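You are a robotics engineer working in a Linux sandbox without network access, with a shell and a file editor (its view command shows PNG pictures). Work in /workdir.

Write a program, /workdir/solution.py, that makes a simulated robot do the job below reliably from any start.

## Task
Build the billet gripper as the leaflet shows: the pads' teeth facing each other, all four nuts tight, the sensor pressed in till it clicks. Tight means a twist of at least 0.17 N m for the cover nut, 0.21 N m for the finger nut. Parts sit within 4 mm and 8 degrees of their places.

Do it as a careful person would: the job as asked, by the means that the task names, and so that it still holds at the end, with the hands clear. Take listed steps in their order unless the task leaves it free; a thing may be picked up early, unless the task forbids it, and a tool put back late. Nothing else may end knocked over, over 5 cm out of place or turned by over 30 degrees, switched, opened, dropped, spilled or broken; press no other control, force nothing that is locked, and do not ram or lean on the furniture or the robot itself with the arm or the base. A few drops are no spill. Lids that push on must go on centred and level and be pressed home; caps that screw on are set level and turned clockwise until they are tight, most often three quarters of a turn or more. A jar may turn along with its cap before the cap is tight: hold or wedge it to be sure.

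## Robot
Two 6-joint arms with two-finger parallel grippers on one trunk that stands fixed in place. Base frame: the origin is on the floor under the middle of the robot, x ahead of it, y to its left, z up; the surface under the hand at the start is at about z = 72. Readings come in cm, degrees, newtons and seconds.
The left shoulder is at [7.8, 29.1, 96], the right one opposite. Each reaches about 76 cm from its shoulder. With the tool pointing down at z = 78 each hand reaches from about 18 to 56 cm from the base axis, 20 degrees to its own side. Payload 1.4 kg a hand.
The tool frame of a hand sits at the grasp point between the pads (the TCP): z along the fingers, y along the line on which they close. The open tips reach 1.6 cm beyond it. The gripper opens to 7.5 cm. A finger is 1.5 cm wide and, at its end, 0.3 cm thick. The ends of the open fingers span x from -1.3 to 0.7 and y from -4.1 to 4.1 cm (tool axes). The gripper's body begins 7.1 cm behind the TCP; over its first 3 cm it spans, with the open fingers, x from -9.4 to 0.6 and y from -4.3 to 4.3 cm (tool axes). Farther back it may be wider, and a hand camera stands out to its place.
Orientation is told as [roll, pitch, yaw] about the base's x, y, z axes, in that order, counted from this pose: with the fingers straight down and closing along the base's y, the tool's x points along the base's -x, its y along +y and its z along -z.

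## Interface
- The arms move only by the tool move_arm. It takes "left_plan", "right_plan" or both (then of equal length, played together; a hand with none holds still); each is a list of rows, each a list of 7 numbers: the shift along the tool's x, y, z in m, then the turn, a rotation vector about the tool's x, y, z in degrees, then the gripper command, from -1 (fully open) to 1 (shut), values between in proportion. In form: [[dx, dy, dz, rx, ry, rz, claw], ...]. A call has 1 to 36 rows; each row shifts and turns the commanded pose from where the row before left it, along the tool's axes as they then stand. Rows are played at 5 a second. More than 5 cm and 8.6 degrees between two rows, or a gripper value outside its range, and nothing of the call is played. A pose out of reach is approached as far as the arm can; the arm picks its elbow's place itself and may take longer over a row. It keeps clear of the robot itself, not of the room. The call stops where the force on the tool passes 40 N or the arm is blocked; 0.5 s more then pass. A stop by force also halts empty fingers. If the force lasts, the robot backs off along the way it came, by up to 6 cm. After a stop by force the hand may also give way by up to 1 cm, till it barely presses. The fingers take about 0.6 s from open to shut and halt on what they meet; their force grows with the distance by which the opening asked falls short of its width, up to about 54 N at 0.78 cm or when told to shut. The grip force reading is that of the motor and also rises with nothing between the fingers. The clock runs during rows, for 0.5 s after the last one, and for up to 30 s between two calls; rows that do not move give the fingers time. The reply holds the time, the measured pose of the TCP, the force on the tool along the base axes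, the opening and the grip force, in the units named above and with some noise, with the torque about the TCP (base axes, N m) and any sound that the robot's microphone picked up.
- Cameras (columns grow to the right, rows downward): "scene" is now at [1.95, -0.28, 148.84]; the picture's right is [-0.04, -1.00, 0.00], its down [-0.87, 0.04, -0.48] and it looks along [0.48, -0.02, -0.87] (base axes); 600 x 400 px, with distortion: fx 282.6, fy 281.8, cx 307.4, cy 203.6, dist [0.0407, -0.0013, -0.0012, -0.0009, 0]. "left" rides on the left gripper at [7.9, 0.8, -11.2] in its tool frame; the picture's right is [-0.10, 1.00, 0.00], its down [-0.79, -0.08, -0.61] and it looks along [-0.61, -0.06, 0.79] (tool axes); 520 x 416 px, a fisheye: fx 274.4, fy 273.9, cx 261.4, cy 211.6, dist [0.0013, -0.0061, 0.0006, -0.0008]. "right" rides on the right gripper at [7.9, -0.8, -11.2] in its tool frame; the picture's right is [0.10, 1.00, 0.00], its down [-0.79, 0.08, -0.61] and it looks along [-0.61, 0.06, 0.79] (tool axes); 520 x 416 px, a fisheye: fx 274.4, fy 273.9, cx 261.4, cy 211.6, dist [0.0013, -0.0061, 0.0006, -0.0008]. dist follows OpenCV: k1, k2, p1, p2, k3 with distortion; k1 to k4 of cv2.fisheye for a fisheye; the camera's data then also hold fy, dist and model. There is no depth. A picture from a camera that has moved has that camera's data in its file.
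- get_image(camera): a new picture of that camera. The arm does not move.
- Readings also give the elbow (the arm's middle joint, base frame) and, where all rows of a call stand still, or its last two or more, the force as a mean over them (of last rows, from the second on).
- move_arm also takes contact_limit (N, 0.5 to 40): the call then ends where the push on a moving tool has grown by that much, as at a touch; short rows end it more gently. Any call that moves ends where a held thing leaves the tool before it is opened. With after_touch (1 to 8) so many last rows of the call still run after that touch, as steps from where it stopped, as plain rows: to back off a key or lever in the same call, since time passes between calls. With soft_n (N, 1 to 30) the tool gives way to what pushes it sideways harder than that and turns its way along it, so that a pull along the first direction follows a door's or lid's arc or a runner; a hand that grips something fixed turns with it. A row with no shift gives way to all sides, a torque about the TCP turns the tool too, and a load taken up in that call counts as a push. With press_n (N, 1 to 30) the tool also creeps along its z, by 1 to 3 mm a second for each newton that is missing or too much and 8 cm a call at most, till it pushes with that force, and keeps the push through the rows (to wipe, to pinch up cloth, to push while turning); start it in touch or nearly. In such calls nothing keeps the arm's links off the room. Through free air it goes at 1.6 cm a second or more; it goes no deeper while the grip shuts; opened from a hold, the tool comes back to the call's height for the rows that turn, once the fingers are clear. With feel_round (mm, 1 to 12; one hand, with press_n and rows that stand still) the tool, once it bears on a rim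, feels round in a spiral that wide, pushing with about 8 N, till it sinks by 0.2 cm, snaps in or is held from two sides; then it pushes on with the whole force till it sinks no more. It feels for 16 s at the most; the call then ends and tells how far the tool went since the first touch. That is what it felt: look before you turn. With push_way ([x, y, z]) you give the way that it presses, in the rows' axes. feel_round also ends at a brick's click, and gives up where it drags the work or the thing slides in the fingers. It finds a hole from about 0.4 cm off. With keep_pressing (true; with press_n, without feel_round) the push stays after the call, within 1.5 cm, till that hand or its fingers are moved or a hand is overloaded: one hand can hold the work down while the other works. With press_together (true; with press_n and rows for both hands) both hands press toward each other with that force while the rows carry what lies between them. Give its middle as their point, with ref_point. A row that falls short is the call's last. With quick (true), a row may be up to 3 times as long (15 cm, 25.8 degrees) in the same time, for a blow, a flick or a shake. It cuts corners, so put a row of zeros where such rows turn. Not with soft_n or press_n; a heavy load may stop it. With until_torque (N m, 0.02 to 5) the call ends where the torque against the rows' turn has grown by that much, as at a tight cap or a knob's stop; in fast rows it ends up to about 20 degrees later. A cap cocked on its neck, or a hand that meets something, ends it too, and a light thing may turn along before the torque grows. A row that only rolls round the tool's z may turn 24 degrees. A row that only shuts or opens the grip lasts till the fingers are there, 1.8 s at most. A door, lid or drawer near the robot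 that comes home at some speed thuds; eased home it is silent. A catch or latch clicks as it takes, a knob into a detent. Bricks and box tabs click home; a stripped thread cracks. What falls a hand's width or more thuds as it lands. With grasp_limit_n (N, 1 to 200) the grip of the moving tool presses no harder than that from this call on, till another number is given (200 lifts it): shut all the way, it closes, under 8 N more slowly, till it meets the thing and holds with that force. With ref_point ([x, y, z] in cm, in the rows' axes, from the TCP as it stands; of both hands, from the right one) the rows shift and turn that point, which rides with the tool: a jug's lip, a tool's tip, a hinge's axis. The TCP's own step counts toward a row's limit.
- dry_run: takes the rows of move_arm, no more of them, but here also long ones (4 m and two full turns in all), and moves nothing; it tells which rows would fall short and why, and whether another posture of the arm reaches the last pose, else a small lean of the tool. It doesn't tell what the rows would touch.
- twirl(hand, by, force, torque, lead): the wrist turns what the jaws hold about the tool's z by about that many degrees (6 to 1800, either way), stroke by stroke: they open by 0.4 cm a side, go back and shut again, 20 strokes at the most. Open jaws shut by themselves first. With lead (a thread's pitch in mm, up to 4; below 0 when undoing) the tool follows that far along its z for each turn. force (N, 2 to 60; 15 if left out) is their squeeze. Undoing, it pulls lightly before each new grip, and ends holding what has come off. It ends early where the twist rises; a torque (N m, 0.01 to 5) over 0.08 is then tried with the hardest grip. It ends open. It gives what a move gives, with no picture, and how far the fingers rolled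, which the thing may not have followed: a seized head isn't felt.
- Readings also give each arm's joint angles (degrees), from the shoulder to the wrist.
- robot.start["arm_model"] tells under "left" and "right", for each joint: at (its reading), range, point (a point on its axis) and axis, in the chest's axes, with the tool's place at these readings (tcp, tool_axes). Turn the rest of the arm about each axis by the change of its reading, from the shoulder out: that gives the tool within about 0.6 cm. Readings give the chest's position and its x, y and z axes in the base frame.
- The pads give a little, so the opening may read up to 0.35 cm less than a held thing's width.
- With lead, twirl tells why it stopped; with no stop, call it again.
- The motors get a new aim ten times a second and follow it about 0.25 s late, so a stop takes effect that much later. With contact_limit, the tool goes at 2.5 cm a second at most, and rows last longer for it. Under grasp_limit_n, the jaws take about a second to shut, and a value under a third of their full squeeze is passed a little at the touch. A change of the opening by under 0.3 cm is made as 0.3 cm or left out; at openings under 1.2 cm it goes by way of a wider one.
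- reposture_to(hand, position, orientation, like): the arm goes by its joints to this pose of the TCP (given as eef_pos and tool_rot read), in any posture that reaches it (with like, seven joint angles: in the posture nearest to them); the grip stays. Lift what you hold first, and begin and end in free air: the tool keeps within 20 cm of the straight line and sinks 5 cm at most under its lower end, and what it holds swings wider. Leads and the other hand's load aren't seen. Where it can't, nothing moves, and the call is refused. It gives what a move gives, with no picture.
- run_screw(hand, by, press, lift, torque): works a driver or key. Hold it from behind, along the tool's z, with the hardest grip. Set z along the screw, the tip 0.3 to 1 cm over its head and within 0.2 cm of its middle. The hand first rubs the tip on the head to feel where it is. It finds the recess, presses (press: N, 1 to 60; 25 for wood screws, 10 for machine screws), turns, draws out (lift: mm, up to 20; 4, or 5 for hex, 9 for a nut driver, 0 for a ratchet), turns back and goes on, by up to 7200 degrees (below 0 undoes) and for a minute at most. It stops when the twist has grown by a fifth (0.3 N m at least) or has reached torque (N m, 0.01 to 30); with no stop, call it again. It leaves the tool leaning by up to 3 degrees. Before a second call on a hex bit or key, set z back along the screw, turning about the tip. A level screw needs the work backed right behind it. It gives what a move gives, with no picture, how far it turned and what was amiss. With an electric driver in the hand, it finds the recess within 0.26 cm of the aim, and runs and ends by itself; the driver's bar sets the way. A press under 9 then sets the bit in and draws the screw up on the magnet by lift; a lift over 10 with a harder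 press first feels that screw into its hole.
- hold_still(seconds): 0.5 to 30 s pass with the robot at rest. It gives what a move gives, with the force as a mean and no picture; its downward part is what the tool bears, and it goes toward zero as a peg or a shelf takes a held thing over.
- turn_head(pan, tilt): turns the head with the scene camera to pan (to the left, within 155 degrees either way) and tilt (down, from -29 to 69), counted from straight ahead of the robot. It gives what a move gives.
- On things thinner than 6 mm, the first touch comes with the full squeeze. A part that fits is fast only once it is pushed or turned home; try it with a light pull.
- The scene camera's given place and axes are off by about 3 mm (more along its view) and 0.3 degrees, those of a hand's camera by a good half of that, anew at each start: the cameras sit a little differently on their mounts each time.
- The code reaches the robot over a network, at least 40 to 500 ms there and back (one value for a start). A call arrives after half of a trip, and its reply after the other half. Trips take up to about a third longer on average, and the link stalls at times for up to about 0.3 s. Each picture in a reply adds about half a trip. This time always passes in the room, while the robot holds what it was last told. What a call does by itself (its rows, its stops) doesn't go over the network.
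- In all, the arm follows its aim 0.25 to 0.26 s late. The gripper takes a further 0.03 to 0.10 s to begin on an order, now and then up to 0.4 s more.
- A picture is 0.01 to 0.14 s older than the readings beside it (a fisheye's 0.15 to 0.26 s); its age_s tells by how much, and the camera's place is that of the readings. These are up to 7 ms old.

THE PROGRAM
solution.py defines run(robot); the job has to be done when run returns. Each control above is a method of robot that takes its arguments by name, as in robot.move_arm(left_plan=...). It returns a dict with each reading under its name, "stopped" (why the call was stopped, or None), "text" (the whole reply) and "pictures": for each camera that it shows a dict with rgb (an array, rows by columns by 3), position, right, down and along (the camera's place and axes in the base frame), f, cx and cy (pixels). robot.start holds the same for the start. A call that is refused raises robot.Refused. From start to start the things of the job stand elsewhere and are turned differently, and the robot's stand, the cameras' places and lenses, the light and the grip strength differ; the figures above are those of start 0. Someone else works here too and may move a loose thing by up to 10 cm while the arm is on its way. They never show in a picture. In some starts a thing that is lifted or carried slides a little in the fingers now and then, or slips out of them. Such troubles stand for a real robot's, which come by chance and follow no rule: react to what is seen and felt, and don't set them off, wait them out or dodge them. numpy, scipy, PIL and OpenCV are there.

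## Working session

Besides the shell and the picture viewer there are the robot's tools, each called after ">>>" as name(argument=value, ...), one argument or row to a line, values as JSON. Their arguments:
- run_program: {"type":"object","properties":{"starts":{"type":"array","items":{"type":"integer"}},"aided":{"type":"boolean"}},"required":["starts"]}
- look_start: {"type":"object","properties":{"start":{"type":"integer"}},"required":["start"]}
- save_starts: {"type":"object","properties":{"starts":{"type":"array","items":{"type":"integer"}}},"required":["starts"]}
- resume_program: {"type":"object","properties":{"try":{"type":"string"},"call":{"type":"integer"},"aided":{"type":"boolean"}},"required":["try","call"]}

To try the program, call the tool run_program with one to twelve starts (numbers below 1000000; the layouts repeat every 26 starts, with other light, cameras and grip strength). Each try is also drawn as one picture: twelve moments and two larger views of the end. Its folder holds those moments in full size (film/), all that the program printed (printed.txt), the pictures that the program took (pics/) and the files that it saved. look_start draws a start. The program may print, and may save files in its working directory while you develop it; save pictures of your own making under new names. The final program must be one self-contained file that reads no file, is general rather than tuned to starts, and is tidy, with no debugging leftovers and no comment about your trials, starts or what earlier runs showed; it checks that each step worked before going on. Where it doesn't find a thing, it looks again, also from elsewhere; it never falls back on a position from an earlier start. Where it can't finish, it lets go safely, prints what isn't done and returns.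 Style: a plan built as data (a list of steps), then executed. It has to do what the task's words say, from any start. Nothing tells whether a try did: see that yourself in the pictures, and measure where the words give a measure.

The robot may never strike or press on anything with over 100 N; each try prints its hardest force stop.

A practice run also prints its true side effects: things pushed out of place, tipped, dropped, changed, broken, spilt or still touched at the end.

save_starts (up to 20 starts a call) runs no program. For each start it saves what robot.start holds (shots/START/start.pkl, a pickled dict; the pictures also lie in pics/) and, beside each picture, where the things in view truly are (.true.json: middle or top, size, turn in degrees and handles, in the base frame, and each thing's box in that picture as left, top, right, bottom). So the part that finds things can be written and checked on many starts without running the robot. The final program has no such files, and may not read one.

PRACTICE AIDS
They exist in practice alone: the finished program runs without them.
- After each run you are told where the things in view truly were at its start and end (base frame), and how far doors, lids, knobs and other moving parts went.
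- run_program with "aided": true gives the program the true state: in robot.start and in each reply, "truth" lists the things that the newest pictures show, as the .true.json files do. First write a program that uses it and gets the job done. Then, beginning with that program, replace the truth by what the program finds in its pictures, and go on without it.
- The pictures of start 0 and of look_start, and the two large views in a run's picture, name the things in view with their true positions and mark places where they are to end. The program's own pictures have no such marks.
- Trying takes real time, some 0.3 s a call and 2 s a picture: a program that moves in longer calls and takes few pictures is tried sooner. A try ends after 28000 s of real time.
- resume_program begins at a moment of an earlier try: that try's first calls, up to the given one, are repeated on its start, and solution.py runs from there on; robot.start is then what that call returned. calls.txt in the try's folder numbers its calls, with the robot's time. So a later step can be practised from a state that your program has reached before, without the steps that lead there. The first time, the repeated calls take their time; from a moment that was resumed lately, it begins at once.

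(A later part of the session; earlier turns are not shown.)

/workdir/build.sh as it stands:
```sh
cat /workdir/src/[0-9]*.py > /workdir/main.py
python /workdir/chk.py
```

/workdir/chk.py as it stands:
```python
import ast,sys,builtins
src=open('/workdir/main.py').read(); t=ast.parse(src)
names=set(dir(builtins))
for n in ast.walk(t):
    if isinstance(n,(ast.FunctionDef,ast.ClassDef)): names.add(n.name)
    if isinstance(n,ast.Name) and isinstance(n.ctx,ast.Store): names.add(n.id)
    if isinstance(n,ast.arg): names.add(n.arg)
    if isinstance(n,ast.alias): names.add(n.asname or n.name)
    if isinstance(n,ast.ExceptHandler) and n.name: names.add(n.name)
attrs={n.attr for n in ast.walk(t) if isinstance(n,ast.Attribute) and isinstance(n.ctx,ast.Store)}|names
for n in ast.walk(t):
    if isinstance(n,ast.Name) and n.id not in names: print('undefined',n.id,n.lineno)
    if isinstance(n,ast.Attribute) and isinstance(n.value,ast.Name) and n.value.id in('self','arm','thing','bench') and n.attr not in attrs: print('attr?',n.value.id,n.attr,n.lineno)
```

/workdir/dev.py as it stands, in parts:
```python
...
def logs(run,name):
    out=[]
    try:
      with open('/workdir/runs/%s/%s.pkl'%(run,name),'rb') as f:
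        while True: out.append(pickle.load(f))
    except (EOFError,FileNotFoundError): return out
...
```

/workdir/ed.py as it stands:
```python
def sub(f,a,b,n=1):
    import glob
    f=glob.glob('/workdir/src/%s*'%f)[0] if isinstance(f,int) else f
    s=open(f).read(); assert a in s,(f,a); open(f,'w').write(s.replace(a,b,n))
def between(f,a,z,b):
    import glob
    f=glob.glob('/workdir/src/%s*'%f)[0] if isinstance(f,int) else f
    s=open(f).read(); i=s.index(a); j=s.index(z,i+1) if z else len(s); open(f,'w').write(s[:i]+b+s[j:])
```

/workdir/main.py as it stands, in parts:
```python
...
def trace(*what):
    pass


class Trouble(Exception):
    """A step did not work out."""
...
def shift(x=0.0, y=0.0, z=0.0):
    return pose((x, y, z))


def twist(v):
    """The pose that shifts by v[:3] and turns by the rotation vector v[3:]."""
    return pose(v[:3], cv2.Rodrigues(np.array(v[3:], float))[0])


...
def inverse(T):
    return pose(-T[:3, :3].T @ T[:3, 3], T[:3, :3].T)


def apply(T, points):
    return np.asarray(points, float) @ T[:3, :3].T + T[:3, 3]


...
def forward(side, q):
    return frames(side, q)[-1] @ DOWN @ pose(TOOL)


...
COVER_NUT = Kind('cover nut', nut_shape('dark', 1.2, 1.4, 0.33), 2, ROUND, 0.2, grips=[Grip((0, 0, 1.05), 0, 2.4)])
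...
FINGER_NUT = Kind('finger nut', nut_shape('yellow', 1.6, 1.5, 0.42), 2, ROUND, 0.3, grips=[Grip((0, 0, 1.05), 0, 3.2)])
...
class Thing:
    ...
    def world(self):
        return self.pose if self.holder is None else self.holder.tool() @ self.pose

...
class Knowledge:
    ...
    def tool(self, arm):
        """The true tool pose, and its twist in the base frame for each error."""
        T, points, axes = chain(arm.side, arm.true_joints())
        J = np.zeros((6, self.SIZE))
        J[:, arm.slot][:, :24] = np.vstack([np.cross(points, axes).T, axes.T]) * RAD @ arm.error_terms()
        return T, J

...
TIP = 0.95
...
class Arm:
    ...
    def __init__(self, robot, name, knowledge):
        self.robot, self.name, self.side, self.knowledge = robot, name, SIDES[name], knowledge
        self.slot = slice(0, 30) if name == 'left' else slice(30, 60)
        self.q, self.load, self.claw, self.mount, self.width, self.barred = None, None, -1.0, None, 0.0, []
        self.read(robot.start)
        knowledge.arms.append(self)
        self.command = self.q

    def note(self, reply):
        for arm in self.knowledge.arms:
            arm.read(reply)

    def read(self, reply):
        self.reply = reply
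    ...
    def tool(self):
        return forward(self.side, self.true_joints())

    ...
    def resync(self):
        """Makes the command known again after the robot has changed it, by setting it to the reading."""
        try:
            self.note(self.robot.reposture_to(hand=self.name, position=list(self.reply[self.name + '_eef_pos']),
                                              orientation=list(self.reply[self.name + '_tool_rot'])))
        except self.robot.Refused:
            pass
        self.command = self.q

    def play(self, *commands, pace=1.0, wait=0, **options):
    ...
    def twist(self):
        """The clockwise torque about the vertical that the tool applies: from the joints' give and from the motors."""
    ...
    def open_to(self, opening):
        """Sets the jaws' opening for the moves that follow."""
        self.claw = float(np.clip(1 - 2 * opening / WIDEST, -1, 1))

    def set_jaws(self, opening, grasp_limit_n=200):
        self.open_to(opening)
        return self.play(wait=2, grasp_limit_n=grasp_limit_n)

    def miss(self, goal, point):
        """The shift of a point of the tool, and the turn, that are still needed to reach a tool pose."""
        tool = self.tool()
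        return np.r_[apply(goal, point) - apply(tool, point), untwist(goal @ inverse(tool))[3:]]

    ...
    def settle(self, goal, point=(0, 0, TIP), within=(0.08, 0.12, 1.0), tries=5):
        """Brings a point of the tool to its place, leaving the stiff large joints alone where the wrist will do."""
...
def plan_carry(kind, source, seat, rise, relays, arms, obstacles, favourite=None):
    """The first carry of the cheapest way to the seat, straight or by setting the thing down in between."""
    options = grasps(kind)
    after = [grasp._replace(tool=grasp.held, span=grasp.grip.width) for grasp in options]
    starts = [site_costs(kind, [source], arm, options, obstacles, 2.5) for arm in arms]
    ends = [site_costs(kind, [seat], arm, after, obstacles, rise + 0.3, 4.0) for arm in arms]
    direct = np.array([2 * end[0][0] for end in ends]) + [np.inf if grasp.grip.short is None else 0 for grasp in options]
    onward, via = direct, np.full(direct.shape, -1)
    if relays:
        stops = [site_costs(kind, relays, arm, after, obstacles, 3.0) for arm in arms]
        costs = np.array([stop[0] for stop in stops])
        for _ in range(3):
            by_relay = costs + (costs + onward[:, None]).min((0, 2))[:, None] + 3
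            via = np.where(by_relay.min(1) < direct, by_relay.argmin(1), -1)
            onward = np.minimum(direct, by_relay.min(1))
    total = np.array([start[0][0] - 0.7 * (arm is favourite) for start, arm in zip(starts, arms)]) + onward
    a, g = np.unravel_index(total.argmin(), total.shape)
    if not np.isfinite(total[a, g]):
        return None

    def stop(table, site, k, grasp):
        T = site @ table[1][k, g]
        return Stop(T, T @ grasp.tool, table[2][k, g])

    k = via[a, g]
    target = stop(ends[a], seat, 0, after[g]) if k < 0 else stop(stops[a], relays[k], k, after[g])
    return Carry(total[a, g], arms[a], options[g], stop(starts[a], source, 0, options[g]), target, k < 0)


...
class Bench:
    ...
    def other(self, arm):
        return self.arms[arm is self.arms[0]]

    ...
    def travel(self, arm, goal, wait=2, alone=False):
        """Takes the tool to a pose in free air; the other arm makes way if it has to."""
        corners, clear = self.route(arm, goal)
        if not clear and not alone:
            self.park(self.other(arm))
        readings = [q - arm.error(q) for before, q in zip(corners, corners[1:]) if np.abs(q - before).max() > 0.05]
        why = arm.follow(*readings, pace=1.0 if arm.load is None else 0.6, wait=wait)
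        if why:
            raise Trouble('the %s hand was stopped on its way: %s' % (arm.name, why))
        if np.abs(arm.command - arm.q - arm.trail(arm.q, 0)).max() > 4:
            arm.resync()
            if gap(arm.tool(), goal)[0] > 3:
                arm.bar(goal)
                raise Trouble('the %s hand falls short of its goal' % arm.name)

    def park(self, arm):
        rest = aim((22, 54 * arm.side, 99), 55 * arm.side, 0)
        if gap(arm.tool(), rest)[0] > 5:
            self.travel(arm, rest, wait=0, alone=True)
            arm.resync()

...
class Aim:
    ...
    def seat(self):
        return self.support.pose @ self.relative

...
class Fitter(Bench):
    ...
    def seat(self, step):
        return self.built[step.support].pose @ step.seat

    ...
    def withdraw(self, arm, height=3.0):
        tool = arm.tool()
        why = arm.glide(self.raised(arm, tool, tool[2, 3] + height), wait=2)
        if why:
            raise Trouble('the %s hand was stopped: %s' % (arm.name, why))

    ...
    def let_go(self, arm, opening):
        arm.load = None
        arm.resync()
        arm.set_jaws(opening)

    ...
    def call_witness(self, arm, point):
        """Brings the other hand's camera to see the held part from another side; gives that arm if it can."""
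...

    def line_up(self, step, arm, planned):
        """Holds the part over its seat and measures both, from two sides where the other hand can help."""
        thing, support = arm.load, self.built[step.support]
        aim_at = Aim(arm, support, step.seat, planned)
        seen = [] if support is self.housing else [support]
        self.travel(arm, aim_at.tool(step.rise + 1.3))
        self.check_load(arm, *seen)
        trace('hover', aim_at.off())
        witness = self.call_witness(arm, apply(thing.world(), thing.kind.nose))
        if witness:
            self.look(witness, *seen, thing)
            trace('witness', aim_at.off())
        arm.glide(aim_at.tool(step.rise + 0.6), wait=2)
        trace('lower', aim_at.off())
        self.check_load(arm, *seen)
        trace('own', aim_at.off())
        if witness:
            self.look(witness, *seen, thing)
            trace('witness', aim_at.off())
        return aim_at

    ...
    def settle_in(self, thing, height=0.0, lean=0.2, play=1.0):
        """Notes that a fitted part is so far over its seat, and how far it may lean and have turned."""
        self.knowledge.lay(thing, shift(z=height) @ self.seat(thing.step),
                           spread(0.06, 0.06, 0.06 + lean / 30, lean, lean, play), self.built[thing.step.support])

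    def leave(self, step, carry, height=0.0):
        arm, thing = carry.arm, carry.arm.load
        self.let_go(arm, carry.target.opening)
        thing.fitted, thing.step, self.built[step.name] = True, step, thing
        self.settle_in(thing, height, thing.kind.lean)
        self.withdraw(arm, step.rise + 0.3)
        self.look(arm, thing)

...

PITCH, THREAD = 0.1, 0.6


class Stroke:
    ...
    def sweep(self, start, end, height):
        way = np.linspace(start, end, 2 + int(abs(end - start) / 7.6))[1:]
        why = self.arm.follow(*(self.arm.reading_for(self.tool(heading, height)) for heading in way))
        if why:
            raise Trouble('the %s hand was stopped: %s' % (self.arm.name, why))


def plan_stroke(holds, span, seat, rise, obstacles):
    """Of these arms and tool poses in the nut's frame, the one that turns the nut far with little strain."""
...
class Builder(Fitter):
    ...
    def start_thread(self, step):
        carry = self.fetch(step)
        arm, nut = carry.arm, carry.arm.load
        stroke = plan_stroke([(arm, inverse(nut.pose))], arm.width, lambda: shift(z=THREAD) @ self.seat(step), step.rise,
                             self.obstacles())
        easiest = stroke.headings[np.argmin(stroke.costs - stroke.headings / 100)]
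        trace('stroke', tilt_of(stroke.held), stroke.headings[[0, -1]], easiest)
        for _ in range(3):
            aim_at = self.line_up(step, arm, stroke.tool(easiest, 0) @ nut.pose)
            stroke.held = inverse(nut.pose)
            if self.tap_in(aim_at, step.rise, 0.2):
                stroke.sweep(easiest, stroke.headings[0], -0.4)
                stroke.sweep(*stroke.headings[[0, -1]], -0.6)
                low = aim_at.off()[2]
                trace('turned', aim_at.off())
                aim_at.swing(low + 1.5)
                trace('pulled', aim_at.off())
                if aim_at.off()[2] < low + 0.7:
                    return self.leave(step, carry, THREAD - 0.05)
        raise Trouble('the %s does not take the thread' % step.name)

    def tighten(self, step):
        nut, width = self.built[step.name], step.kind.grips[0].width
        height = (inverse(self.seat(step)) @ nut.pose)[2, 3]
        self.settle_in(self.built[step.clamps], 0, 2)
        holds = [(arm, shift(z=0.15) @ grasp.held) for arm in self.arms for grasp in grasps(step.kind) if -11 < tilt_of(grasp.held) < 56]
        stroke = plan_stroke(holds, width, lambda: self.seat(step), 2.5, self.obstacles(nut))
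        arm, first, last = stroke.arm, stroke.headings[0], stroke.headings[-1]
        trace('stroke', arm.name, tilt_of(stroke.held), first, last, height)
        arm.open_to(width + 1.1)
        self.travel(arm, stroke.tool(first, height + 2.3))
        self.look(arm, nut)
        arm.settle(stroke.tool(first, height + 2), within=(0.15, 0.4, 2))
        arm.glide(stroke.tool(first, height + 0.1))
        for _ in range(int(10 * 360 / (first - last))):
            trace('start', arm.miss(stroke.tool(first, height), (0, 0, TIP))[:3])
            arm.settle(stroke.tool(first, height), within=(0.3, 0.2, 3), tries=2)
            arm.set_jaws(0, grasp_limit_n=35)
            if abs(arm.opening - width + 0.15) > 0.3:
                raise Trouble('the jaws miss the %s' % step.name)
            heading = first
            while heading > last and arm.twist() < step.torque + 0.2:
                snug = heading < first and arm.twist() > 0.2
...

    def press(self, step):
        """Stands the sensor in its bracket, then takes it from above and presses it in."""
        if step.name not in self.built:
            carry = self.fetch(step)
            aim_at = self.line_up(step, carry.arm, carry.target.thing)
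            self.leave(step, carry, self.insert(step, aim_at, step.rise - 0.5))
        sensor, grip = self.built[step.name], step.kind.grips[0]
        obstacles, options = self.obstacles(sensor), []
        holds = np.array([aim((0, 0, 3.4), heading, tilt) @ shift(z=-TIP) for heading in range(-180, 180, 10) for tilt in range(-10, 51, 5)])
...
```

View /workdir/runs/029_start0/film.png

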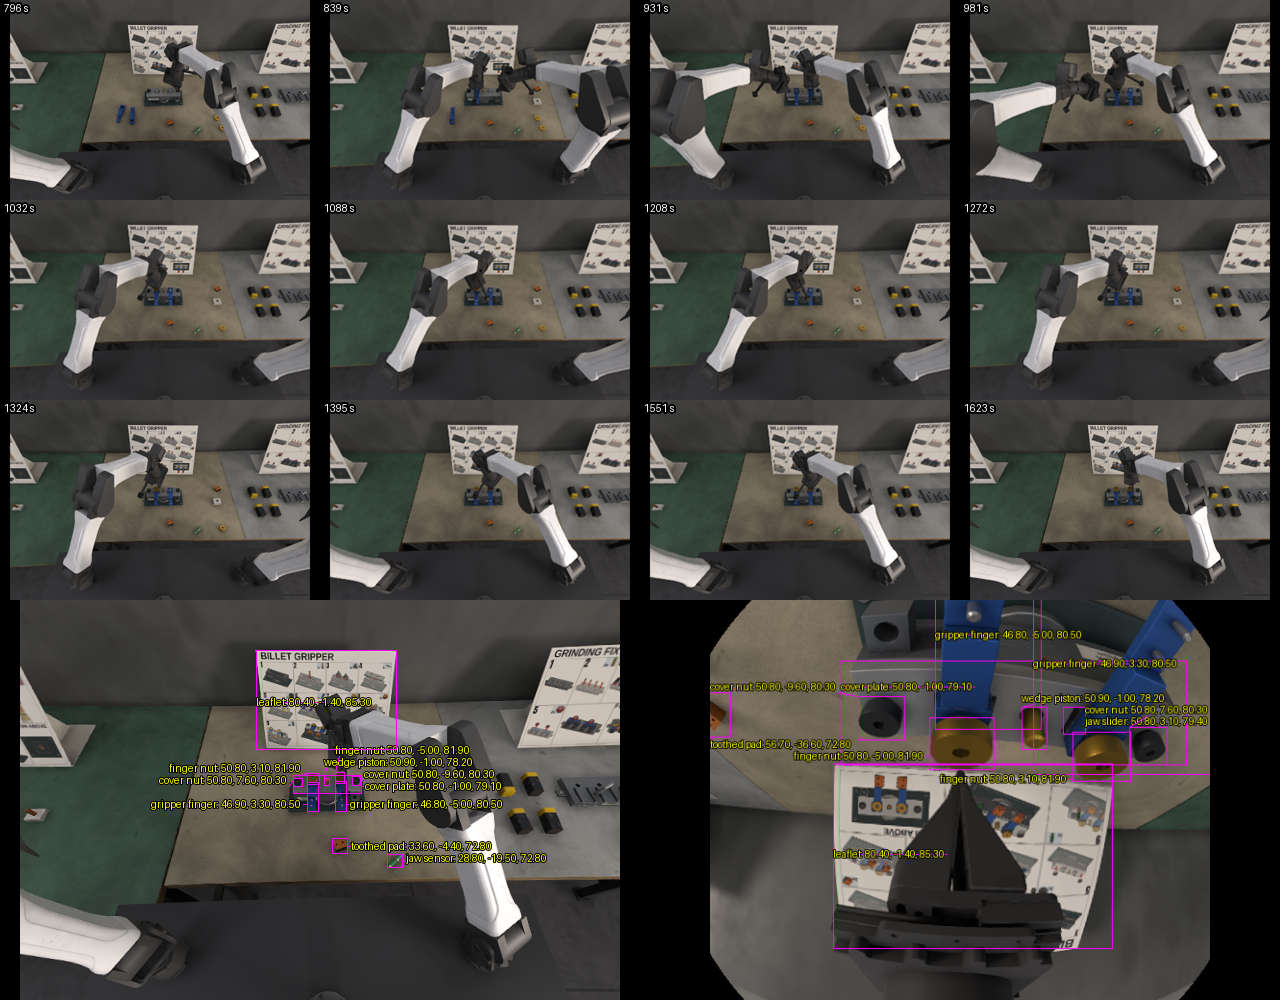

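```bash
cd /workdir && grep -n "TRUE" runs/025_start0/printed.txt | cut -c1-120; grep -n " stroke " runs/025_start0/printed.txt | tail -22 | cut -c1-120
cat > e1.py <<'EOF'
from ed import *
sub(8,"PITCH, THREAD = 0.1, 0.6\n","TURNS = 6.2\nPITCH = {COVER_NUT: 0.1, FINGER_NUT: 0.125}\n")
sub(8,'''        arm, nut = carry.arm, carry.arm.load
        stroke = plan_stroke([(arm, inverse(nut.pose))], arm.width, lambda: shift(z=THREAD) @ self.seat(step), step.rise,''','''        arm, nut, thread = carry.arm, carry.arm.load, TURNS * PITCH[step.kind]
        stroke = plan_stroke([(arm, inverse(nut.pose))], arm.width, lambda: shift(z=thread) @ self.seat(step), step.rise,''')
sub(8,"return self.leave(step, carry, THREAD - 0.05)","return self.leave(step, carry, thread - 0.05)")
sub(8,"shift(z=0.15) @ grasp.held","shift(z=0.1) @ grasp.held")
between(8,"        for _ in range(int(10 * 360","    def press",'''        careful = 0
        for _ in range(int(10 * 360 / (first - last))):
            arm.settle(stroke.tool(first, height), within=(0.3, 0.2, 3), tries=2)
            heading, squeeze, tight = first, None, False
            while heading > last and not tight:
                if squeeze != (200 if careful else 35):
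                    squeeze = 200 if careful else 35
                    arm.set_jaws(0, grasp_limit_n=squeeze)
                if abs(arm.opening - width + 0.15) > 0.3:
                    raise Trouble('the jaws miss the %s' % step.name)
                angle = min(heading - last, 4 if careful else max(30, 360 * (height / pitch - 0.8)))
                stroke.sweep(heading, heading - angle, height)
                heading, height = heading - angle, max(height - pitch * angle / 360, 0)
                trace('stroke', heading, height * 10, arm.opening, arm.twist(), arm.reply[arm.name + '_torque'], arm.miss(stroke.tool(heading, height), (0, 0, TIP))[:3])
                tight = careful and arm.twist() > step.torque + 0.2
                careful = 6 if arm.twist() > 0.2 else max(careful - 1, 0)
            self.let_go(arm, width + 1.1)
            self.settle_in(nut, 0 if tight else height)
            if tight:
                self.settle_in(self.built[step.clamps], 0, 0.4, 2)
                return self.withdraw(arm)
            stroke.sweep(last, first, height)
        raise Trouble('the %s does not get tight' % step.name)

''')
sub(8,"nut, width = self.built[step.name], step.kind.grips[0].width","nut, width, pitch = self.built[step.name], step.kind.grips[0].width, PITCH[step.kind]")
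EOF
python e1.py && sh build.sh
```

```text
26:   TRUE gripper finger [39.0, 17.6, 72.8] 94.0 0
27:   TRUE gripper finger [46.8, 3.1, 80.3] -90.0 7
28:   TRUE finger nut [29.8, -33.5, 72.7] 145.0 0
29:   TRUE finger nut [35.8, -32.0, 72.7] 116.0 0
67:   TRUE gripper finger [46.8, -5.0, 80.3] -90.0 6
68:   TRUE gripper finger [46.8, 3.1, 80.3] -90.0 7
69:   TRUE finger nut [29.8, -33.5, 72.7] 145.0 0
70:   TRUE finger nut [35.8, -32.0, 72.7] 116.0 0
174:   TRUE finger nut [29.8, -33.5, 72.7] 145.0 0
175:   TRUE finger nut [50.8, 3.1, 81.9] 136.0 0
134:#711 stroke -30 3.58 3.11 0.04 [0.04, 0.1, 0.06] [-0.11  0.    0.07]
136:#716 stroke -30 3.41 3.11 0.08 [-0.07, 0.01, 0.11] [-0.1  -0.06  0.12]
138:#721 stroke -30 3.24 3.11 0.05 [0.07, 0.07, 0.07] [-0.15 -0.07  0.13]
140:#726 stroke -30 3.08 3.11 0.04 [0.01, 0.12, 0.08] [-0.12 -0.08  0.05]
142:#731 stroke -30 2.91 3.11 0.1 [-0.02, 0.08, 0.1] [-0.13 -0.02  0.17]
144:#736 stroke -30 2.74 3.11 0.05 [-0.04, 0.1, 0.09] [-0.12 -0.11  0.17]
146:#741 stroke -30 2.58 3.11 0.1 [-0.02, 0.14, 0.1] [-0.07 -0.08  0.11]
148:#746 stroke -30 2.41 3.11 0.06 [-0.07, 0.06, 0.11] [-0.17 -0.04  0.21]
150:#751 stroke -30 2.24 3.11 0.06 [0.01, 0.09, 0.1] [-0.11 -0.01  0.13]
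152:#756 stroke -30 2.08 3.09 0.07 [-0.03, 0.03, 0.08] [-0.13 -0.12  0.22]
154:#761 stroke -30 1.91 3.09 0.06 [-0.07, 0.12, 0.09] [-0.17 -0.06  0.12]
156:#766 stroke -30 1.74 3.09 0.06 [-0.01, 0.01, 0.1] [-0.15 -0.08  0.13]
158:#771 stroke -30 1.58 3.09 0.08 [0.0, -0.02, 0.1] [-0.11 -0.07  0.21]
160:#776 stroke -30 1.41 3.08 0.08 [-0.02, 0.11, 0.11] [-0.12 -0.07  0.17]
162:#781 stroke -30 1.24 3.08 0.09 [-0.06, 0.04, 0.09] [-0.14 -0.04  0.1 ]
164:#786 stroke -30 1.08 3.06 0.07 [0.0, 0.04, 0.11] [-0.09 -0.13  0.07]
166:#791 stroke -30 0.91 3.06 0.07 [-0.05, 0.05, 0.09] [-0.18 -0.03  0.15]
168:#796 stroke -30 0.74 3.04 0.24 [0.08, 0.04, 0.28] [-0.26 -0.04  0.19]
170:#801 stroke -21.0 0.6 3.09 0.27 [-0.05, -0.03, 0.26] [-0.07 -0.13  0.08]
171:#803 stroke -25.0 0.59 3.06 0.35 [0.0, 0.06, 0.34] [-0.13 -0.12  0.08]
172:#805 stroke -29.0 0.58 3.03 0.35 [0.12, 0.02, 0.38] [-0.22 -0.06  0.11]
173:#807 stroke -30.0 0.58 3.03 0.46 [0.04, -0.02, 0.5] [-0.24 -0.08  0.09]
```

>>> resume_program(
  try="025_start0",
  call=811,
  aided=true,
)

```text
start 0: the program crashed; ended at 1404 s after 55 calls; force stops 0; side effects: none; picture: runs/030_start0/film.png
truly, at the start (base frame, cm): wedge piston middle [43.3, 30.2, 75.4], turned 148.0 degrees; cover plate middle [57.0, 30.2, 72.5], turned -58.0 degrees; jaw slider middle [47.1, -27.3, 74.8], turned -29.0 degrees; gripper finger middle [39.0, 17.6, 72.8], turned 94.0 degrees; toothed pad middle [33.6, -4.4, 72.8], turned -162.0 degrees; jaw slider middle [72.5, -29.4, 74.8], turned -133.0 degrees; gripper finger middle [40.1, 24.7, 72.8], turned -99.0 degrees; toothed pad middle [56.7, -36.6, 72.8], turned -154.0 degrees; cover nut middle [62.9, -18.6, 72.7], turned 8.0 degrees; finger nut middle [29.8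, -33.5, 72.7], turned 145.0 degrees; cover nut middle [34.5, 11.5, 72.7], turned -35.0 degrees; finger nut middle [35.8, -32.0, 72.7], turned 116.0 degrees; jaw sensor middle [28.8, -19.5, 72.8], turned -141.0 degrees; short billet middle [39.8, -57.5, 73.6], turned -87.0 degrees; short billet middle [39.8, -66.0, 73.6], turned -94.0 degrees; short billet middle [52.8, -57.5, 73.6], turned 88.0 degrees
truly, at the end (base frame, cm): wedge piston middle [50.9, -1.0, 78.2], turned 118.0 degrees; cover plate middle [50.8, -1.0, 79.1], turned -90.0 degrees; jaw slider middle [50.8, 3.1, 79.4], turned -91.0 degrees; gripper finger middle [46.8, -5.1, 80.3], turned -90.0 degrees; toothed pad middle [33.6, -4.4, 72.8], turned -162.0 degrees; jaw slider middle [50.8, -5.1, 79.4], turned -90.0 degrees; gripper finger middle [46.9, 3.3, 80.5], turned -92.0 degrees; toothed pad middle [56.7, -36.6, 72.8], turned -154.0 degrees; cover nut middle [50.8, -9.6, 80.3], turned 15.0 degrees; finger nut middle [50.8, -5.1, 82.6], turned 93.0 degrees; cover nut middle [50.8, 7.6, 80.3], turned -13.0 degrees; finger nut middle [50.8, 3.1, 81.9], turned 136.0 degrees; jaw sensor middle [28.8, -19.5, 72.8], turned -141.0 degrees; leaflet middle [80.4, -1.4, 85.3], turned -92.0 degrees
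#811 carry right finger nut right 0.68 final Grip(point=(0, 0, 1.05), across=0, width=3.2, cost=0, skew=0, short=0) 25.0 24.98
  #813 r sees finger nut q0.74 n75 blur 10.5 surprise 0.6
  #815 r sees finger nut q0.78 n92 blur 2.6 surprise 1.8
  #816 r sees finger nut q0.77 n92 blur 2.1 surprise 0.9
#820 pick miss [ 0.16 -0.    0.11  0.13 -0.16  0.2 ]
#821 closed 3.08 3.2
  #823 r sees finger nut(held) q0.78 n68 blur 1.5 surprise 0.9
#823 stroke 24.8 [105 -50] 65
  #827 r sees finger nut(held) q0.73 n68 blur 1.2 surprise 0.9
#827 hover [-0.28 -0.47  2.08 -0.75  0.6  -0.38]
  #829 l sees finger nut(held) q0.46 n12 blur 1.0 surprise 0.4
#829 witness [-0.29 -0.4   2.08 -0.71  0.61 -0.27]
#830 lower [-0.17 -0.2   1.4  -0.37  0.62 -0.18]
  #831 r sees finger nut(held) q0.73 n67 blur 1.1 surprise 0.5
#831 own [-0.14 -0.22  1.4  -0.52  0.62 -0.21]
  #832 l sees finger nut(held) q0.42 n8 blur 0.8 surprise 2.2
#832 witness [-0.14 -0.22  1.4  -0.52  0.62 -0.21]
#839 tap [0. 0.] [-0.01 -0.1  -0.23] [-0.01 -0.11 -0.22] [-0.   -0.1   1.06 -0.37  0.35 -0.22]
#842 tap [-0.04  0.04] [-0.05 -0.02 -0.13] [-0.03 -0.04 -0.14] [-0.03 -0.04  1.09 -0.18  0.45 -0.14]
#850 tap [ 0.01 -0.08] [-0.14 -0.24 -0.23] [-0.18 -0.3  -0.22] [-0.19 -0.3   1.03 -0.53  1.18 -0.22]
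#855 tap [0.06 0.08] [ 0.03  0.02 -0.04] [0.14 0.12 0.08] [ 0.06  0.08  0.75 -0.03  0.35  0.08]
#857 turned [   0.26   -0.38    0.69   -1.7    -0.06 -103.21]
#858 pulled [   0.45   -0.37    0.72   -2.2    -0.31 -100.66]
  #861 r sees housing q0.41 n91 blur 1.3 surprise 1.3
  #861 r sees finger nut q0.73 n101 blur 2.8 surprise 6.4
#861 stroke right 25.0 100 -40 0.72
Traceback (most recent call last):
  File "solution.py", line 7, in run
    s=STEPS[k]; s.action(b,s); tru(b,'finger'); tru(b,'slider'); tru(b,'pad'); save(b,str(k+1))
                ~~~~~~~~^^^^^
  File "/workdir/main.py", line 1867, in screw
    self.tighten(step)
    ~~~~~~~~~~~~^^^^^^
  File "/workdir/main.py", line 1899, in tighten
    self.travel(arm, stroke.tool(first, height + 2.3))
    ~~~~~~~~~~~^^^^^^^^^^^^^^^^^^^^^^^^^^^^^^^^^^^^^^^
  File "/workdir/main.py", line 1474, in travel
    raise Trouble('the %s hand falls short of its goal' % arm.name)
main.Trouble: the right hand falls short of its goal
```

```bash
cd /workdir && tail -12 runs/030_start0/calls.txt; python - <<'EOF'
from dev import *
for p in logs('030_start0','play')[-8:]: print(p['c'],p['arm'],p['n'],p['k'],'\n  c0',p['c0'],'q0',p['q0'],'\n  c1',p['c1'],'q1',p['q1'],p['force'],forward(-1,p['q1'])[:3,3],forward(-1,p['c1'])[:3,3])
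EOF
```

```text
854 1378.0 s move_arm
855 1379.7 s move_arm
856 1381.9 s move_arm
857 1387.3 s move_arm
858 1389.1 s move_arm
859 1390.3 s move_arm
860 1391.7 s move_arm
861 1391.7 s get_image
862 1396.4 s move_arm
863 1397.2 s reposture_to
864 1402.8 s move_arm
865 1403.5 s reposture_to
855 right 6 {} 
  c0 [ 26.68  44.83  71.18  39.68  75.51 -28.98] q0 [ 26.64  45.92  71.56  40.79  75.87 -29.01] 
  c1 [ 26.68  48.45  71.18  40.69  75.83 -29.  ] q1 [ 26.7   47.19  71.54  40.52  76.01 -29.08] [-2.8, -0.9, 0.5] [50.4  -5.5  83.57] [50.23 -5.54 82.68]
856 right 7 {} 
  c0 [ 26.68  48.45  71.18  40.69  75.83 -29.  ] q0 [ 26.7   47.19  71.54  40.52  76.01 -29.08] 
  c1 [ 24.79  60.77  47.14  68.64  64.36 -78.15] q1 [ 24.91  59.45  47.86  67.48  64.34 -74.87] [-4.9, 0.6, 1.0] [50.81 -5.47 83.62] [50.7  -5.71 82.8 ]
857 right 24 {} 
  c0 [ 24.79  60.77  47.14  68.64  64.36 -78.15] q0 [ 24.91  59.45  47.86  67.48  64.34 -74.87] 
  c1 [ 33.11  62.25  44.71  70.92 115.18  84.03] q1 [ 32.61  60.72  45.37  69.33 114.44  76.02] [-11.8, -12.8, -1.2] [50.68 -4.98 83.57] [50.42 -4.76 82.58]
858 right 6 {} 
  c0 [ 33.11  62.25  44.71  70.92 115.18  84.03] q0 [ 32.61  60.72  45.37  69.33 114.44  76.02] 
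  c1 [ 33.11  57.85  44.71  69.31 114.5   76.02] q1 [ 32.57  60.68  45.07  68.72 114.37  73.15] [-2.9, -4.9, -7.8] [50.87 -4.94 83.76] [51.18 -4.15 86.37]
859 right 0 {'wait': 2, 'grasp_limit_n': 200} 
  c0 [ 32.57  60.68  45.07  68.72 114.37  73.15] q0 [ 32.57  60.68  45.07  68.72 114.37  73.15] 
  c1 [ 32.57  60.68  45.07  68.72 114.37  73.15] q1 [ 32.35  60.06  45.82  69.91 115.67  72.1 ] [3.9, -1.5, -4.1] [50.52 -5.87 84.01] [50.87 -4.94 83.76]
860 right 2 {'wait': 2} 
  c0 [ 32.57  60.68  45.07  68.72 114.37  73.15] q0 [ 32.35  60.06  45.82  69.91 115.67  72.1 ] 
  c1 [ 32.15  59.48  42.48  73.32 115.93  72.06] q1 [ 32.16  59.95  43.88  72.7  118.84  71.37] [2.1, -3.9, -6.1] [50.77 -7.02 85.17] [50.71 -6.05 85.98]
862 left 2 {'pace': 1.0, 'wait': 0} 
  c0 [ 43.73  10.05 123.67  -0.86 100.43  12.52] q0 [ 40.96   9.07 123.36  -0.56 109.13  10.98] 
  c1 [-57.21  13.92  86.82  81.46  89.     1.61] q1 [-56.81  13.48  87.34  81.06  89.33   2.19] [-1.1, -1.8, -2.0] [ 21.73 -53.37  99.1 ] [ 21.64 -53.5   99.12]
864 right 5 {'pace': 1.0, 'wait': 2} 
  c0 [ 32.15  59.48  42.48  73.32 115.93  72.06] q0 [ 32.31  57.86  43.61  74.35 116.8   74.12] 
  c1 [ 25.21  56.32  46.36  69.82  65.6  -71.96] q1 [ 25.86  51.94  49.34  66.84  65.84 -68.96] [3.2, 0.6, 1.0] [50.96 -4.81 89.31] [50.86 -5.5  86.88]
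```

View /workdir/runs/030_start0/film.png

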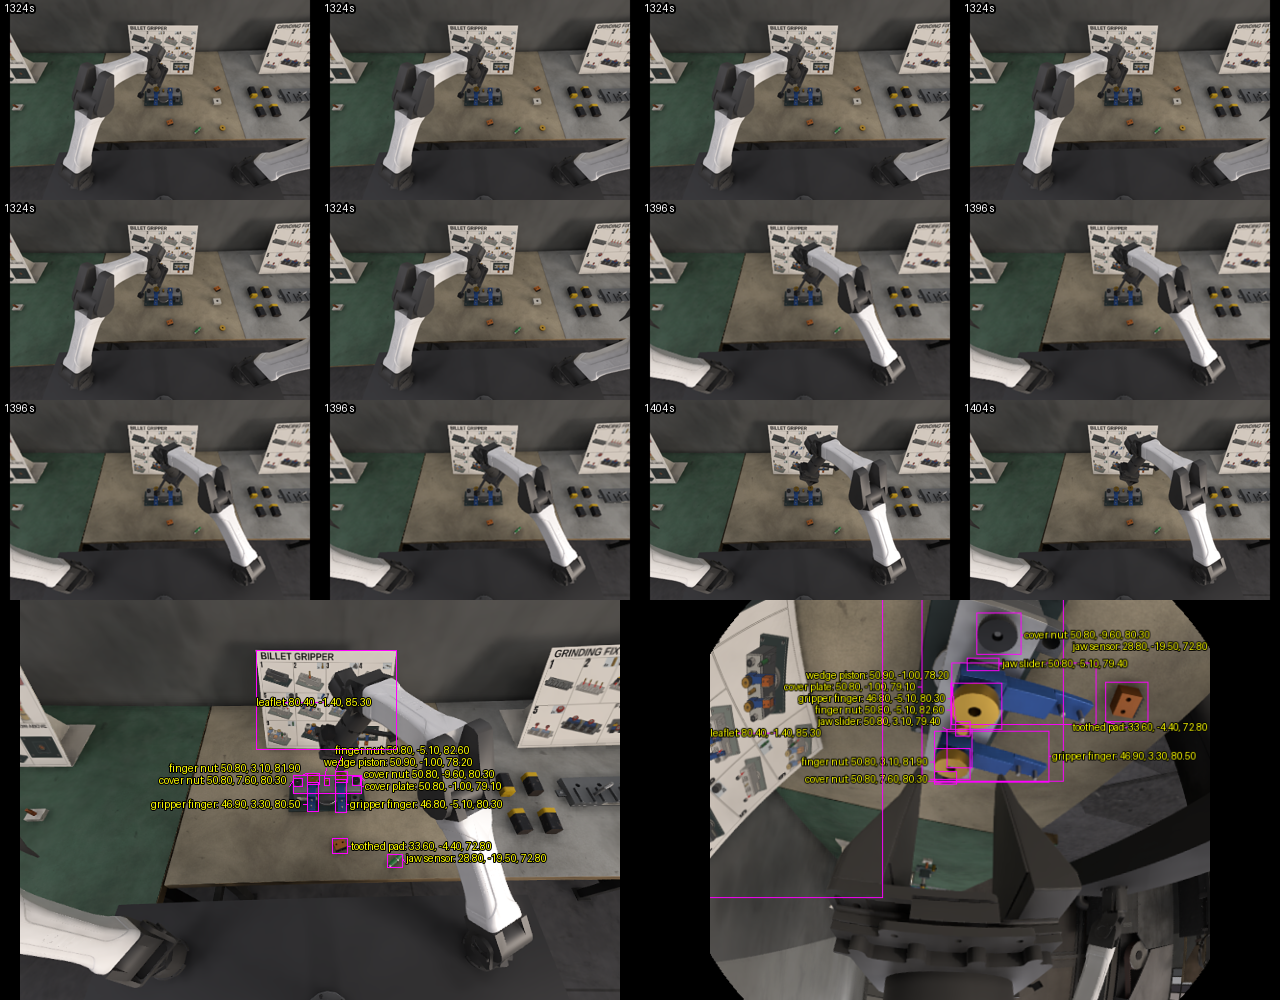

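```bash
cd /workdir && cat > e1.py <<'EOF'
from ed import *
sub(4,'''        except self.robot.Refused:
            pass
        self.command = self.q
''','''            self.command = self.q
        except self.robot.Refused:
            pass
''')
sub(4,'''                for arm in self.knowledge.arms:
                    arm.resync()
''','''                for arm in self.knowledge.arms:
                    arm.command = arm.q
                    arm.resync()
''')
sub(7,"def line_up(self, step, arm, planned):","def line_up(self, step, arm, planned, helped=True):")
sub(7,"witness = self.call_witness(arm, apply(thing.world(), thing.kind.nose))","witness = helped and self.call_witness(arm, apply(thing.world(), thing.kind.nose))")
sub(8,"stroke.tool(easiest, 0) @ nut.pose)","stroke.tool(easiest, 0) @ nut.pose, helped=False)")
sub(8,"        for _ in range(3):\n            aim_at","        self.park(self.other(arm))\n        for _ in range(3):\n            aim_at")
sub(8,"        arm.open_to(width + 1.1)\n","        self.park(self.other(arm))\n        arm.open_to(width + 1.1)\n")
EOF
python e1.py && sh build.sh
```

```text
(no output)
```

>>> resume_program(
  try="025_start0",
  call=811,
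  aided=true,
)

```text
start 0: the program ran to its end; ended at 1788 s after 282 calls; force stops 0; side effects: none; picture: runs/031_start0/film.png
truly, at the start (base frame, cm): wedge piston middle [43.3, 30.2, 75.4], turned 148.0 degrees; cover plate middle [57.0, 30.2, 72.5], turned -58.0 degrees; jaw slider middle [47.1, -27.3, 74.8], turned -29.0 degrees; gripper finger middle [39.0, 17.6, 72.8], turned 94.0 degrees; toothed pad middle [33.6, -4.4, 72.8], turned -162.0 degrees; jaw slider middle [72.5, -29.4, 74.8], turned -133.0 degrees; gripper finger middle [40.1, 24.7, 72.8], turned -99.0 degrees; toothed pad middle [56.7, -36.6, 72.8], turned -154.0 degrees; cover nut middle [62.9, -18.6, 72.7], turned 8.0 degrees; finger nut middle [29.8, -33.5, 72.7], turned 145.0 degrees; cover nut middle [34.5, 11.5, 72.7], turned -35.0 degrees; finger nut middle [35.8, -32.0, 72.7], turned 116.0 degrees; jaw sensor middle [28.8, -19.5, 72.8], turned -141.0 degrees; short billet middle [39.8, -57.5, 73.6], turned -87.0 degrees; short billet middle [39.8, -66.0, 73.6], turned -94.0 degrees; short billet middle [52.8, -57.5, 73.6], turned 88.0 degrees
truly, at the end (base frame, cm): wedge piston middle [50.9, -1.0, 78.2], turned 118.0 degrees; cover plate middle [50.8, -1.0, 79.1], turned -90.0 degrees; gripper finger middle [46.8, -5.0, 80.4], turned -90.0 degrees; toothed pad middle [43.1, 3.0, 80.9], turned -93.0 degrees; gripper finger middle [46.8, 3.2, 80.4], turned -92.0 degrees; toothed pad middle [43.1, -4.6, 80.9], turned 90.0 degrees; cover nut middle [50.8, -9.6, 80.3], turned 15.0 degrees; finger nut middle [50.7, -5.0, 81.9], turned -120.0 degrees; cover nut middle [50.8, 7.6, 80.3], turned -13.0 degrees; finger nut middle [50.7, 3.1,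 81.9], turned 136.0 degrees; jaw sensor middle [28.8, -19.5, 72.8], turned -141.0 degrees; leaflet middle [80.4, -1.4, 85.3], turned -92.0 degrees
0, 1.0), across=90, width=3.0, cost=0, skew=0, short=0) 15.0 14.9
  #1020 r sees pad q0.78 n83 blur 10.8 surprise 0.4
  #1022 r sees pad q0.78 n77 blur 2.3 surprise 2.2
  #1023 r sees pad q0.79 n77 blur 1.3 surprise 0.6
#1027 pick miss [-0.05  0.01  0.09  0.04  0.3  -0.02]
#1028 closed 3.37 3.4
  #1030 r sees pad(held) q0.78 n58 blur 1.6 surprise 1.1
  #1032 r sees pad(held) q0.78 n59 blur 1.3 surprise 0.8
#1037 carry right pad right 0.43 final Grip(point=(0, 0, 1.0), across=90, width=3.0, cost=0, skew=0, short=0) 10.0 9.9
  #1039 r sees pad q0.79 n88 blur 10.7 surprise 0.4
  #1043 r sees housing q0.71 n224 blur 1.0 surprise 4.3
  #1043 r sees pad q0.77 n104 blur 1.4 surprise 1.8
  #1045 r sees pad q0.76 n105 blur 1.3 surprise 2.6
#1049 pick miss [ 0.1   0.26  0.12  0.04 -0.43  0.34]
#1050 closed 2.92 3.0
  #1052 r sees housing q0.72 n228 blur 0.9 surprise 5.6
  #1052 r sees pad(held) q0.78 n100 blur 1.7 surprise 1.0
  #1054 r sees finger q0.60 n77 blur 4.3 surprise 2.4
  #1054 r sees pad(held) q0.77 n101 blur 1.4 surprise 1.2
#1054 hover [-0.26 -0.12  2.14 -0.33  0.53  0.25]
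  #1056 l sees finger q0.56 n123 blur 0.6 surprise 6.5
  #1056 l sees pad(held) q0.72 n26 blur 1.0 surprise 1.0
#1056 witness [-0.18 -0.15  2.11 -0.37  0.54  0.09]
#1057 lower [-0.18 -0.14  1.74 -0.2   0.42  0.15]
  #1058 r sees finger q0.56 n77 blur 0.6 surprise 1.8
  #1058 r sees pad(held) q0.77 n101 blur 1.4 surprise 0.7
#1058 own [-0.15 -0.11  1.7  -0.23  0.21  0.22]
  #1059 l sees finger q0.51 n129 blur 0.6 surprise 3.7
  #1059 l sees pad(held) q0.63 n27 blur 0.8 surprise 0.5
#1059 witness [-0.01 -0.1   1.54 -0.52 -0.06  0.09]
#1065 tap [0. 0.] [ 0.06 -0.05  0.04] [ 0.05 -0.01 -0.01] [-0.   -0.04  0.99 -0.52  0.1  -0.01]
#1073 tap [-0.04  0.04] [-0.04  0.   -0.  ] [-0.24  0.26  0.33] [-0.3   0.23  0.97 -0.38  0.56  0.33]
#1079 tap [ 0.01 -0.08] [ 0.03 -0.15 -0.01] [-0.01 -0.15  0.01] [-0.06 -0.19  0.97 -1.28  0.51  0.01]
#1088 tap [0.06 0.08] [0.2  0.13 0.04] [0.43 0.24 0.13] [ 0.16  0.06  0.25 -0.83 -0.01  0.13]
#1089 down [ 0.21  0.02 -0.11 -0.5  -0.17  0.02]
  #1093 r sees pad q0.78 n94 blur 2.2 surprise 1.6
   TRUE gripper finger [46.8, -5.0, 80.4] -90.0 1
   TRUE gripper finger [46.8, 3.2, 80.4] -92.0 1
   TRUE finger nut [50.7, -5.0, 81.9] -120.0 1
   TRUE finger nut [50.7, 3.1, 81.9] 136.0 1
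   TRUE jaw slider [50.8, -5.1, 79.4] -91.0 1
   TRUE toothed pad [43.1, 3.0, 80.9] -93.0 1
   TRUE toothed pad [43.1, -4.6, 80.9] 90.0 1
== saved 12 at call 1093 time 1788.2 real 193
```

```bash
cd /workdir && sed -n '14,125p' runs/031_start0/printed.txt | grep -v "sees" | cut -c1-140; python mont.py 2>&1 | tail -3; cat mont.py
```

```text
#835 tap [0. 0.] [0.02 0.03 0.02] [-0.03 -0.02 -0.02] [-0.03 -0.02  1.06 -0.02  0.53 -0.02]
#843 tap [-0.04  0.04] [ 0.01 -0.18 -0.14] [-0.19  0.04  0.25] [-0.2   0.04  1.02 -0.06  0.87  0.25]
#851 tap [ 0.01 -0.08] [ 0.02 -0.24 -0.09] [-0.19 -0.04  0.19] [-0.19 -0.04  1.07 -0.07  0.8   0.19]
#860 tap [0.06 0.08] [0.03 0.01 0.08] [-0.04 -0.03  0.13] [-0.03 -0.03  1.06 -0.07  0.39  0.13]
#863 tap [-0.12 -0.02] [-0.13 -0.05  0.1 ] [-0.23 -0.16  0.06] [-0.23 -0.16  1.08 -0.29  0.6   0.06]
#867 tap [ 0.11 -0.07] [ 0.12 -0.13 -0.15] [ 0.07 -0.2  -0.17] [ 0.08 -0.19  1.07 -0.44  0.2  -0.17]
#876 tap [-0.04  0.14] [0.06 0.08 0.23] [ 0.24 -0.01  0.02] [ 0.15 -0.05  0.72  0.14  0.41  0.02]
#878 turned [   0.22   -0.14    0.67    0.25   -0.04 -109.4 ]
#879 pulled [   0.12   -0.15    0.66    0.03    0.05 -109.52]
#883 stroke right 25.0 100 -40 0.74
#889 stroke -40 6.94 3.04 0.07 [0.01, -0.06, 0.07] [-0.23  0.3   0.21]
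#894 stroke -40 6.46 3.11 0.11 [-0.02, 0.02, 0.08] [-0.31  0.25  0.11]
#899 stroke -40 5.97 3.09 0.09 [0.09, 0.04, 0.1] [-0.29  0.26  0.08]
#905 stroke -40 5.48 3.04 0.14 [-0.12, 0.16, 0.09] [ 0.06  0.03 -0.18]
#911 stroke -40 5.0 3.09 0.17 [-0.16, 0.15, 0.1] [-0.05  0.1  -0.73]
#918 stroke -40 4.51 3.09 0.13 [-0.02, 0.08, 0.08] [-0.05  0.1   0.08]
#925 stroke -40 4.03 3.04 0.16 [-0.24, 0.2, 0.09] [ 0.05  0.01 -0.2 ]
#932 stroke -40 3.54 3.11 0.11 [-0.06, 0.06, 0.08] [ 0.06 -0.03 -0.2 ]
#938 stroke -40 3.05 3.08 0.13 [-0.06, 0.02, 0.13] [-0.06  0.1   0.03]
#945 stroke -40 2.57 3.04 0.12 [-0.07, 0.06, 0.1] [ 0.12 -0.12 -0.16]
#951 stroke -40 2.08 3.11 0.14 [-0.16, 0.12, 0.09] [-0.03  0.06 -0.07]
#957 stroke -40 1.6 3.08 0.1 [-0.04, 0.04, 0.07] [-0.05  0.03 -0.35]
#963 stroke -40 1.11 3.06 0.11 [-0.04, 0.01, 0.12] [-0.03  0.09 -0.18]
#969 stroke 68.58 1.0 3.11 0.1 [0.01, -0.03, 0.09] [-0.05 -0.04 -0.17]
#970 stroke 38.58 0.9 3.11 0.08 [-0.08, 0.0, 0.09] [-0.01 -0.08 -0.11]
#971 stroke 8.58 0.79 3.11 0.08 [0.0, 0.03, 0.11] [-0.02 -0.03 -0.15]
#972 stroke -21.42 0.69 3.11 0.14 [-0.08, 0.12, 0.1] [-0.04  0.02 -0.19]
#973 stroke -40.0 0.62 3.11 0.09 [-0.11, 0.05, 0.08] [-0.08  0.16 -0.22]
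#978 stroke 70 0.52 3.06 0.08 [0.05, 0.09, 0.07] [-0.11 -0.32  0.07]
#979 stroke 40 0.41 3.08 0.18 [0.03, 0.15, 0.19] [-0.27 -0.21  0.04]
#980 stroke 10 0.31 3.08 0.61 [-0.02, 0.02, 0.56] [-0.24 -0.01  0.05]
#982 stroke 6 0.3 3.04 0.7 [0.11, 0.08, 0.65] [-0.21 -0.02  0.04]
   TRUE gripper finger [46.9, -5.0, 80.5] -91.0 0
   TRUE gripper finger [46.9, 3.3, 80.5] -92.0 0
   TRUE finger nut [50.8, -5.1, 81.9] -121.0 0
   TRUE finger nut [50.8, 3.1, 81.9] 136.0 0
   TRUE jaw slider [50.8, 3.1, 79.4] -91.0 0
   TRUE jaw slider [50.8, -5.1, 79.4] -91.0 0
   TRUE toothed pad [33.6, -4.4, 72.8] -162.0 0
   TRUE toothed pad [56.7, -36.6, 72.8] -154.0 0
== saved 10 at call 985 time 1637.0 real 121
#985 carry left pad right 0.87 final Grip(point=(0, 0, 1.0), across=90, width=3.0, cost=0, skew=0, short=0) 20.0 19.77
#997 pick miss [-0.04  0.03 -0.05 -0.24  0.13  0.21]
#998 closed 2.92 3.0
#1002 hover [-0.17 -0.12  2.14  0.46 -0.46  2.55]
#1004 witness [-0.11 -0.11  2.13  0.94  0.07  2.54]
#1005 lower [-0.08  0.18  1.45  0.34  0.15  0.02]
#1006 own [-0.12  0.19  1.41  0.3   0.24  0.13]
#1007 witness [-0.11  0.19  1.42  0.48  0.54  0.16]
#1013 tap [0. 0.] [-0.06  0.02  0.09] [ 0.09 -0.22  0.06] [-0.11 -0.07  0.44  0.35  1.19  0.06]
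#1014 down [ 0.03  0.03 -0.1  -0.09  0.55  0.2 ]
   TRUE gripper finger [46.9, -5.0, 80.5] -91.0 0
   TRUE gripper finger [46.8, 3.2, 80.4] -92.0 1
   TRUE finger nut [50.8, -5.1, 81.9] -121.0 0
   TRUE finger nut [50.7, 3.1, 81.9] 136.0 1
   TRUE jaw slider [50.8, -5.1, 79.4] -91.0 0
   TRUE toothed pad [43.1, 3.0, 80.9] -93.0 1
   TRUE toothed pad [56.7, -36.6, 72.8] -154.0 0
== saved 11 at call 1018 time 1690.4 real 146
#1018 carry right pad right 0.77 final Grip(point=(0, 0, 1.0), across=90, width=3.0, cost=0, skew=0, short=0) 15.0 14.9
#1027 pick miss [-0.05  0.01  0.09  0.04  0.3  -0.02]
#1028 closed 3.37 3.4
#1037 carry right pad right 0.43 final Grip(point=(0, 0, 1.0), across=90, width=3.0, cost=0, skew=0, short=0) 10.0 9.9
#1049 pick miss [ 0.1   0.26  0.12  0.04 -0.43  0.34]
#1050 closed 2.92 3.0
#1054 hover [-0.26 -0.12  2.14 -0.33  0.53  0.25]
#1056 witness [-0.18 -0.15  2.11 -0.37  0.54  0.09]
#1057 lower [-0.18 -0.14  1.74 -0.2   0.42  0.15]
#1058 own [-0.15 -0.11  1.7  -0.23  0.21  0.22]
#1059 witness [-0.01 -0.1   1.54 -0.52 -0.06  0.09]
#1065 tap [0. 0.] [ 0.06 -0.05  0.04] [ 0.05 -0.01 -0.01] [-0.   -0.04  0.99 -0.52  0.1  -0.01]
#1073 tap [-0.04  0.04] [-0.04  0.   -0.  ] [-0.24  0.26  0.33] [-0.3   0.23  0.97 -0.38  0.56  0.33]
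#1079 tap [ 0.01 -0.08] [ 0.03 -0.15 -0.01] [-0.01 -0.15  0.01] [-0.06 -0.19  0.97 -1.28  0.51  0.01]
#1088 tap [0.06 0.08] [0.2  0.13 0.04] [0.43 0.24 0.13] [ 0.16  0.06  0.25 -0.83 -0.01  0.13]
#1089 down [ 0.21  0.02 -0.11 -0.5  -0.17  0.02]
   TRUE gripper finger [46.8, -5.0, 80.4] -90.0 1
   TRUE gripper finger [46.8, 3.2, 80.4] -92.0 1
import cv2, numpy as np, sys, glob
def mont(files,out,cols=3,scale=1.0,gain=1.0,rot=False,crop=None):
    ims=[]
    for f in files:
        im=cv2.imread(f) if isinstance(f,str) else f
        if crop: im=im[crop[1]:crop[3],crop[0]:crop[2]]
        if rot: im=im[::-1,::-1].copy()
        im=cv2.resize(im,None,fx=scale,fy=scale,interpolation=cv2.INTER_CUBIC if scale>1 else cv2.INTER_AREA)
        if gain!=1: im=np.clip(255*(im/255.*gain)**0.8,0,255).astype(np.uint8)
        if isinstance(f,str): cv2.putText(im,f.split('/')[-1][:-4],(4,14),0,0.5,(0,255,255),1)
        ims.append(im)
    h=max(i.shape[0] for i in ims); w=max(i.shape[1] for i in ims)
    ims=[cv2.copyMakeBorder(i,0,h-i.shape[0],0,w-i.shape[1],0) for i in ims]
    while len(ims)%cols: ims.append(np.zeros_like(ims[0]))
    cv2.imwrite(out,np.vstack([np.hstack(ims[i:i+cols]) for i in range(0,len(ims),cols)]))
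```

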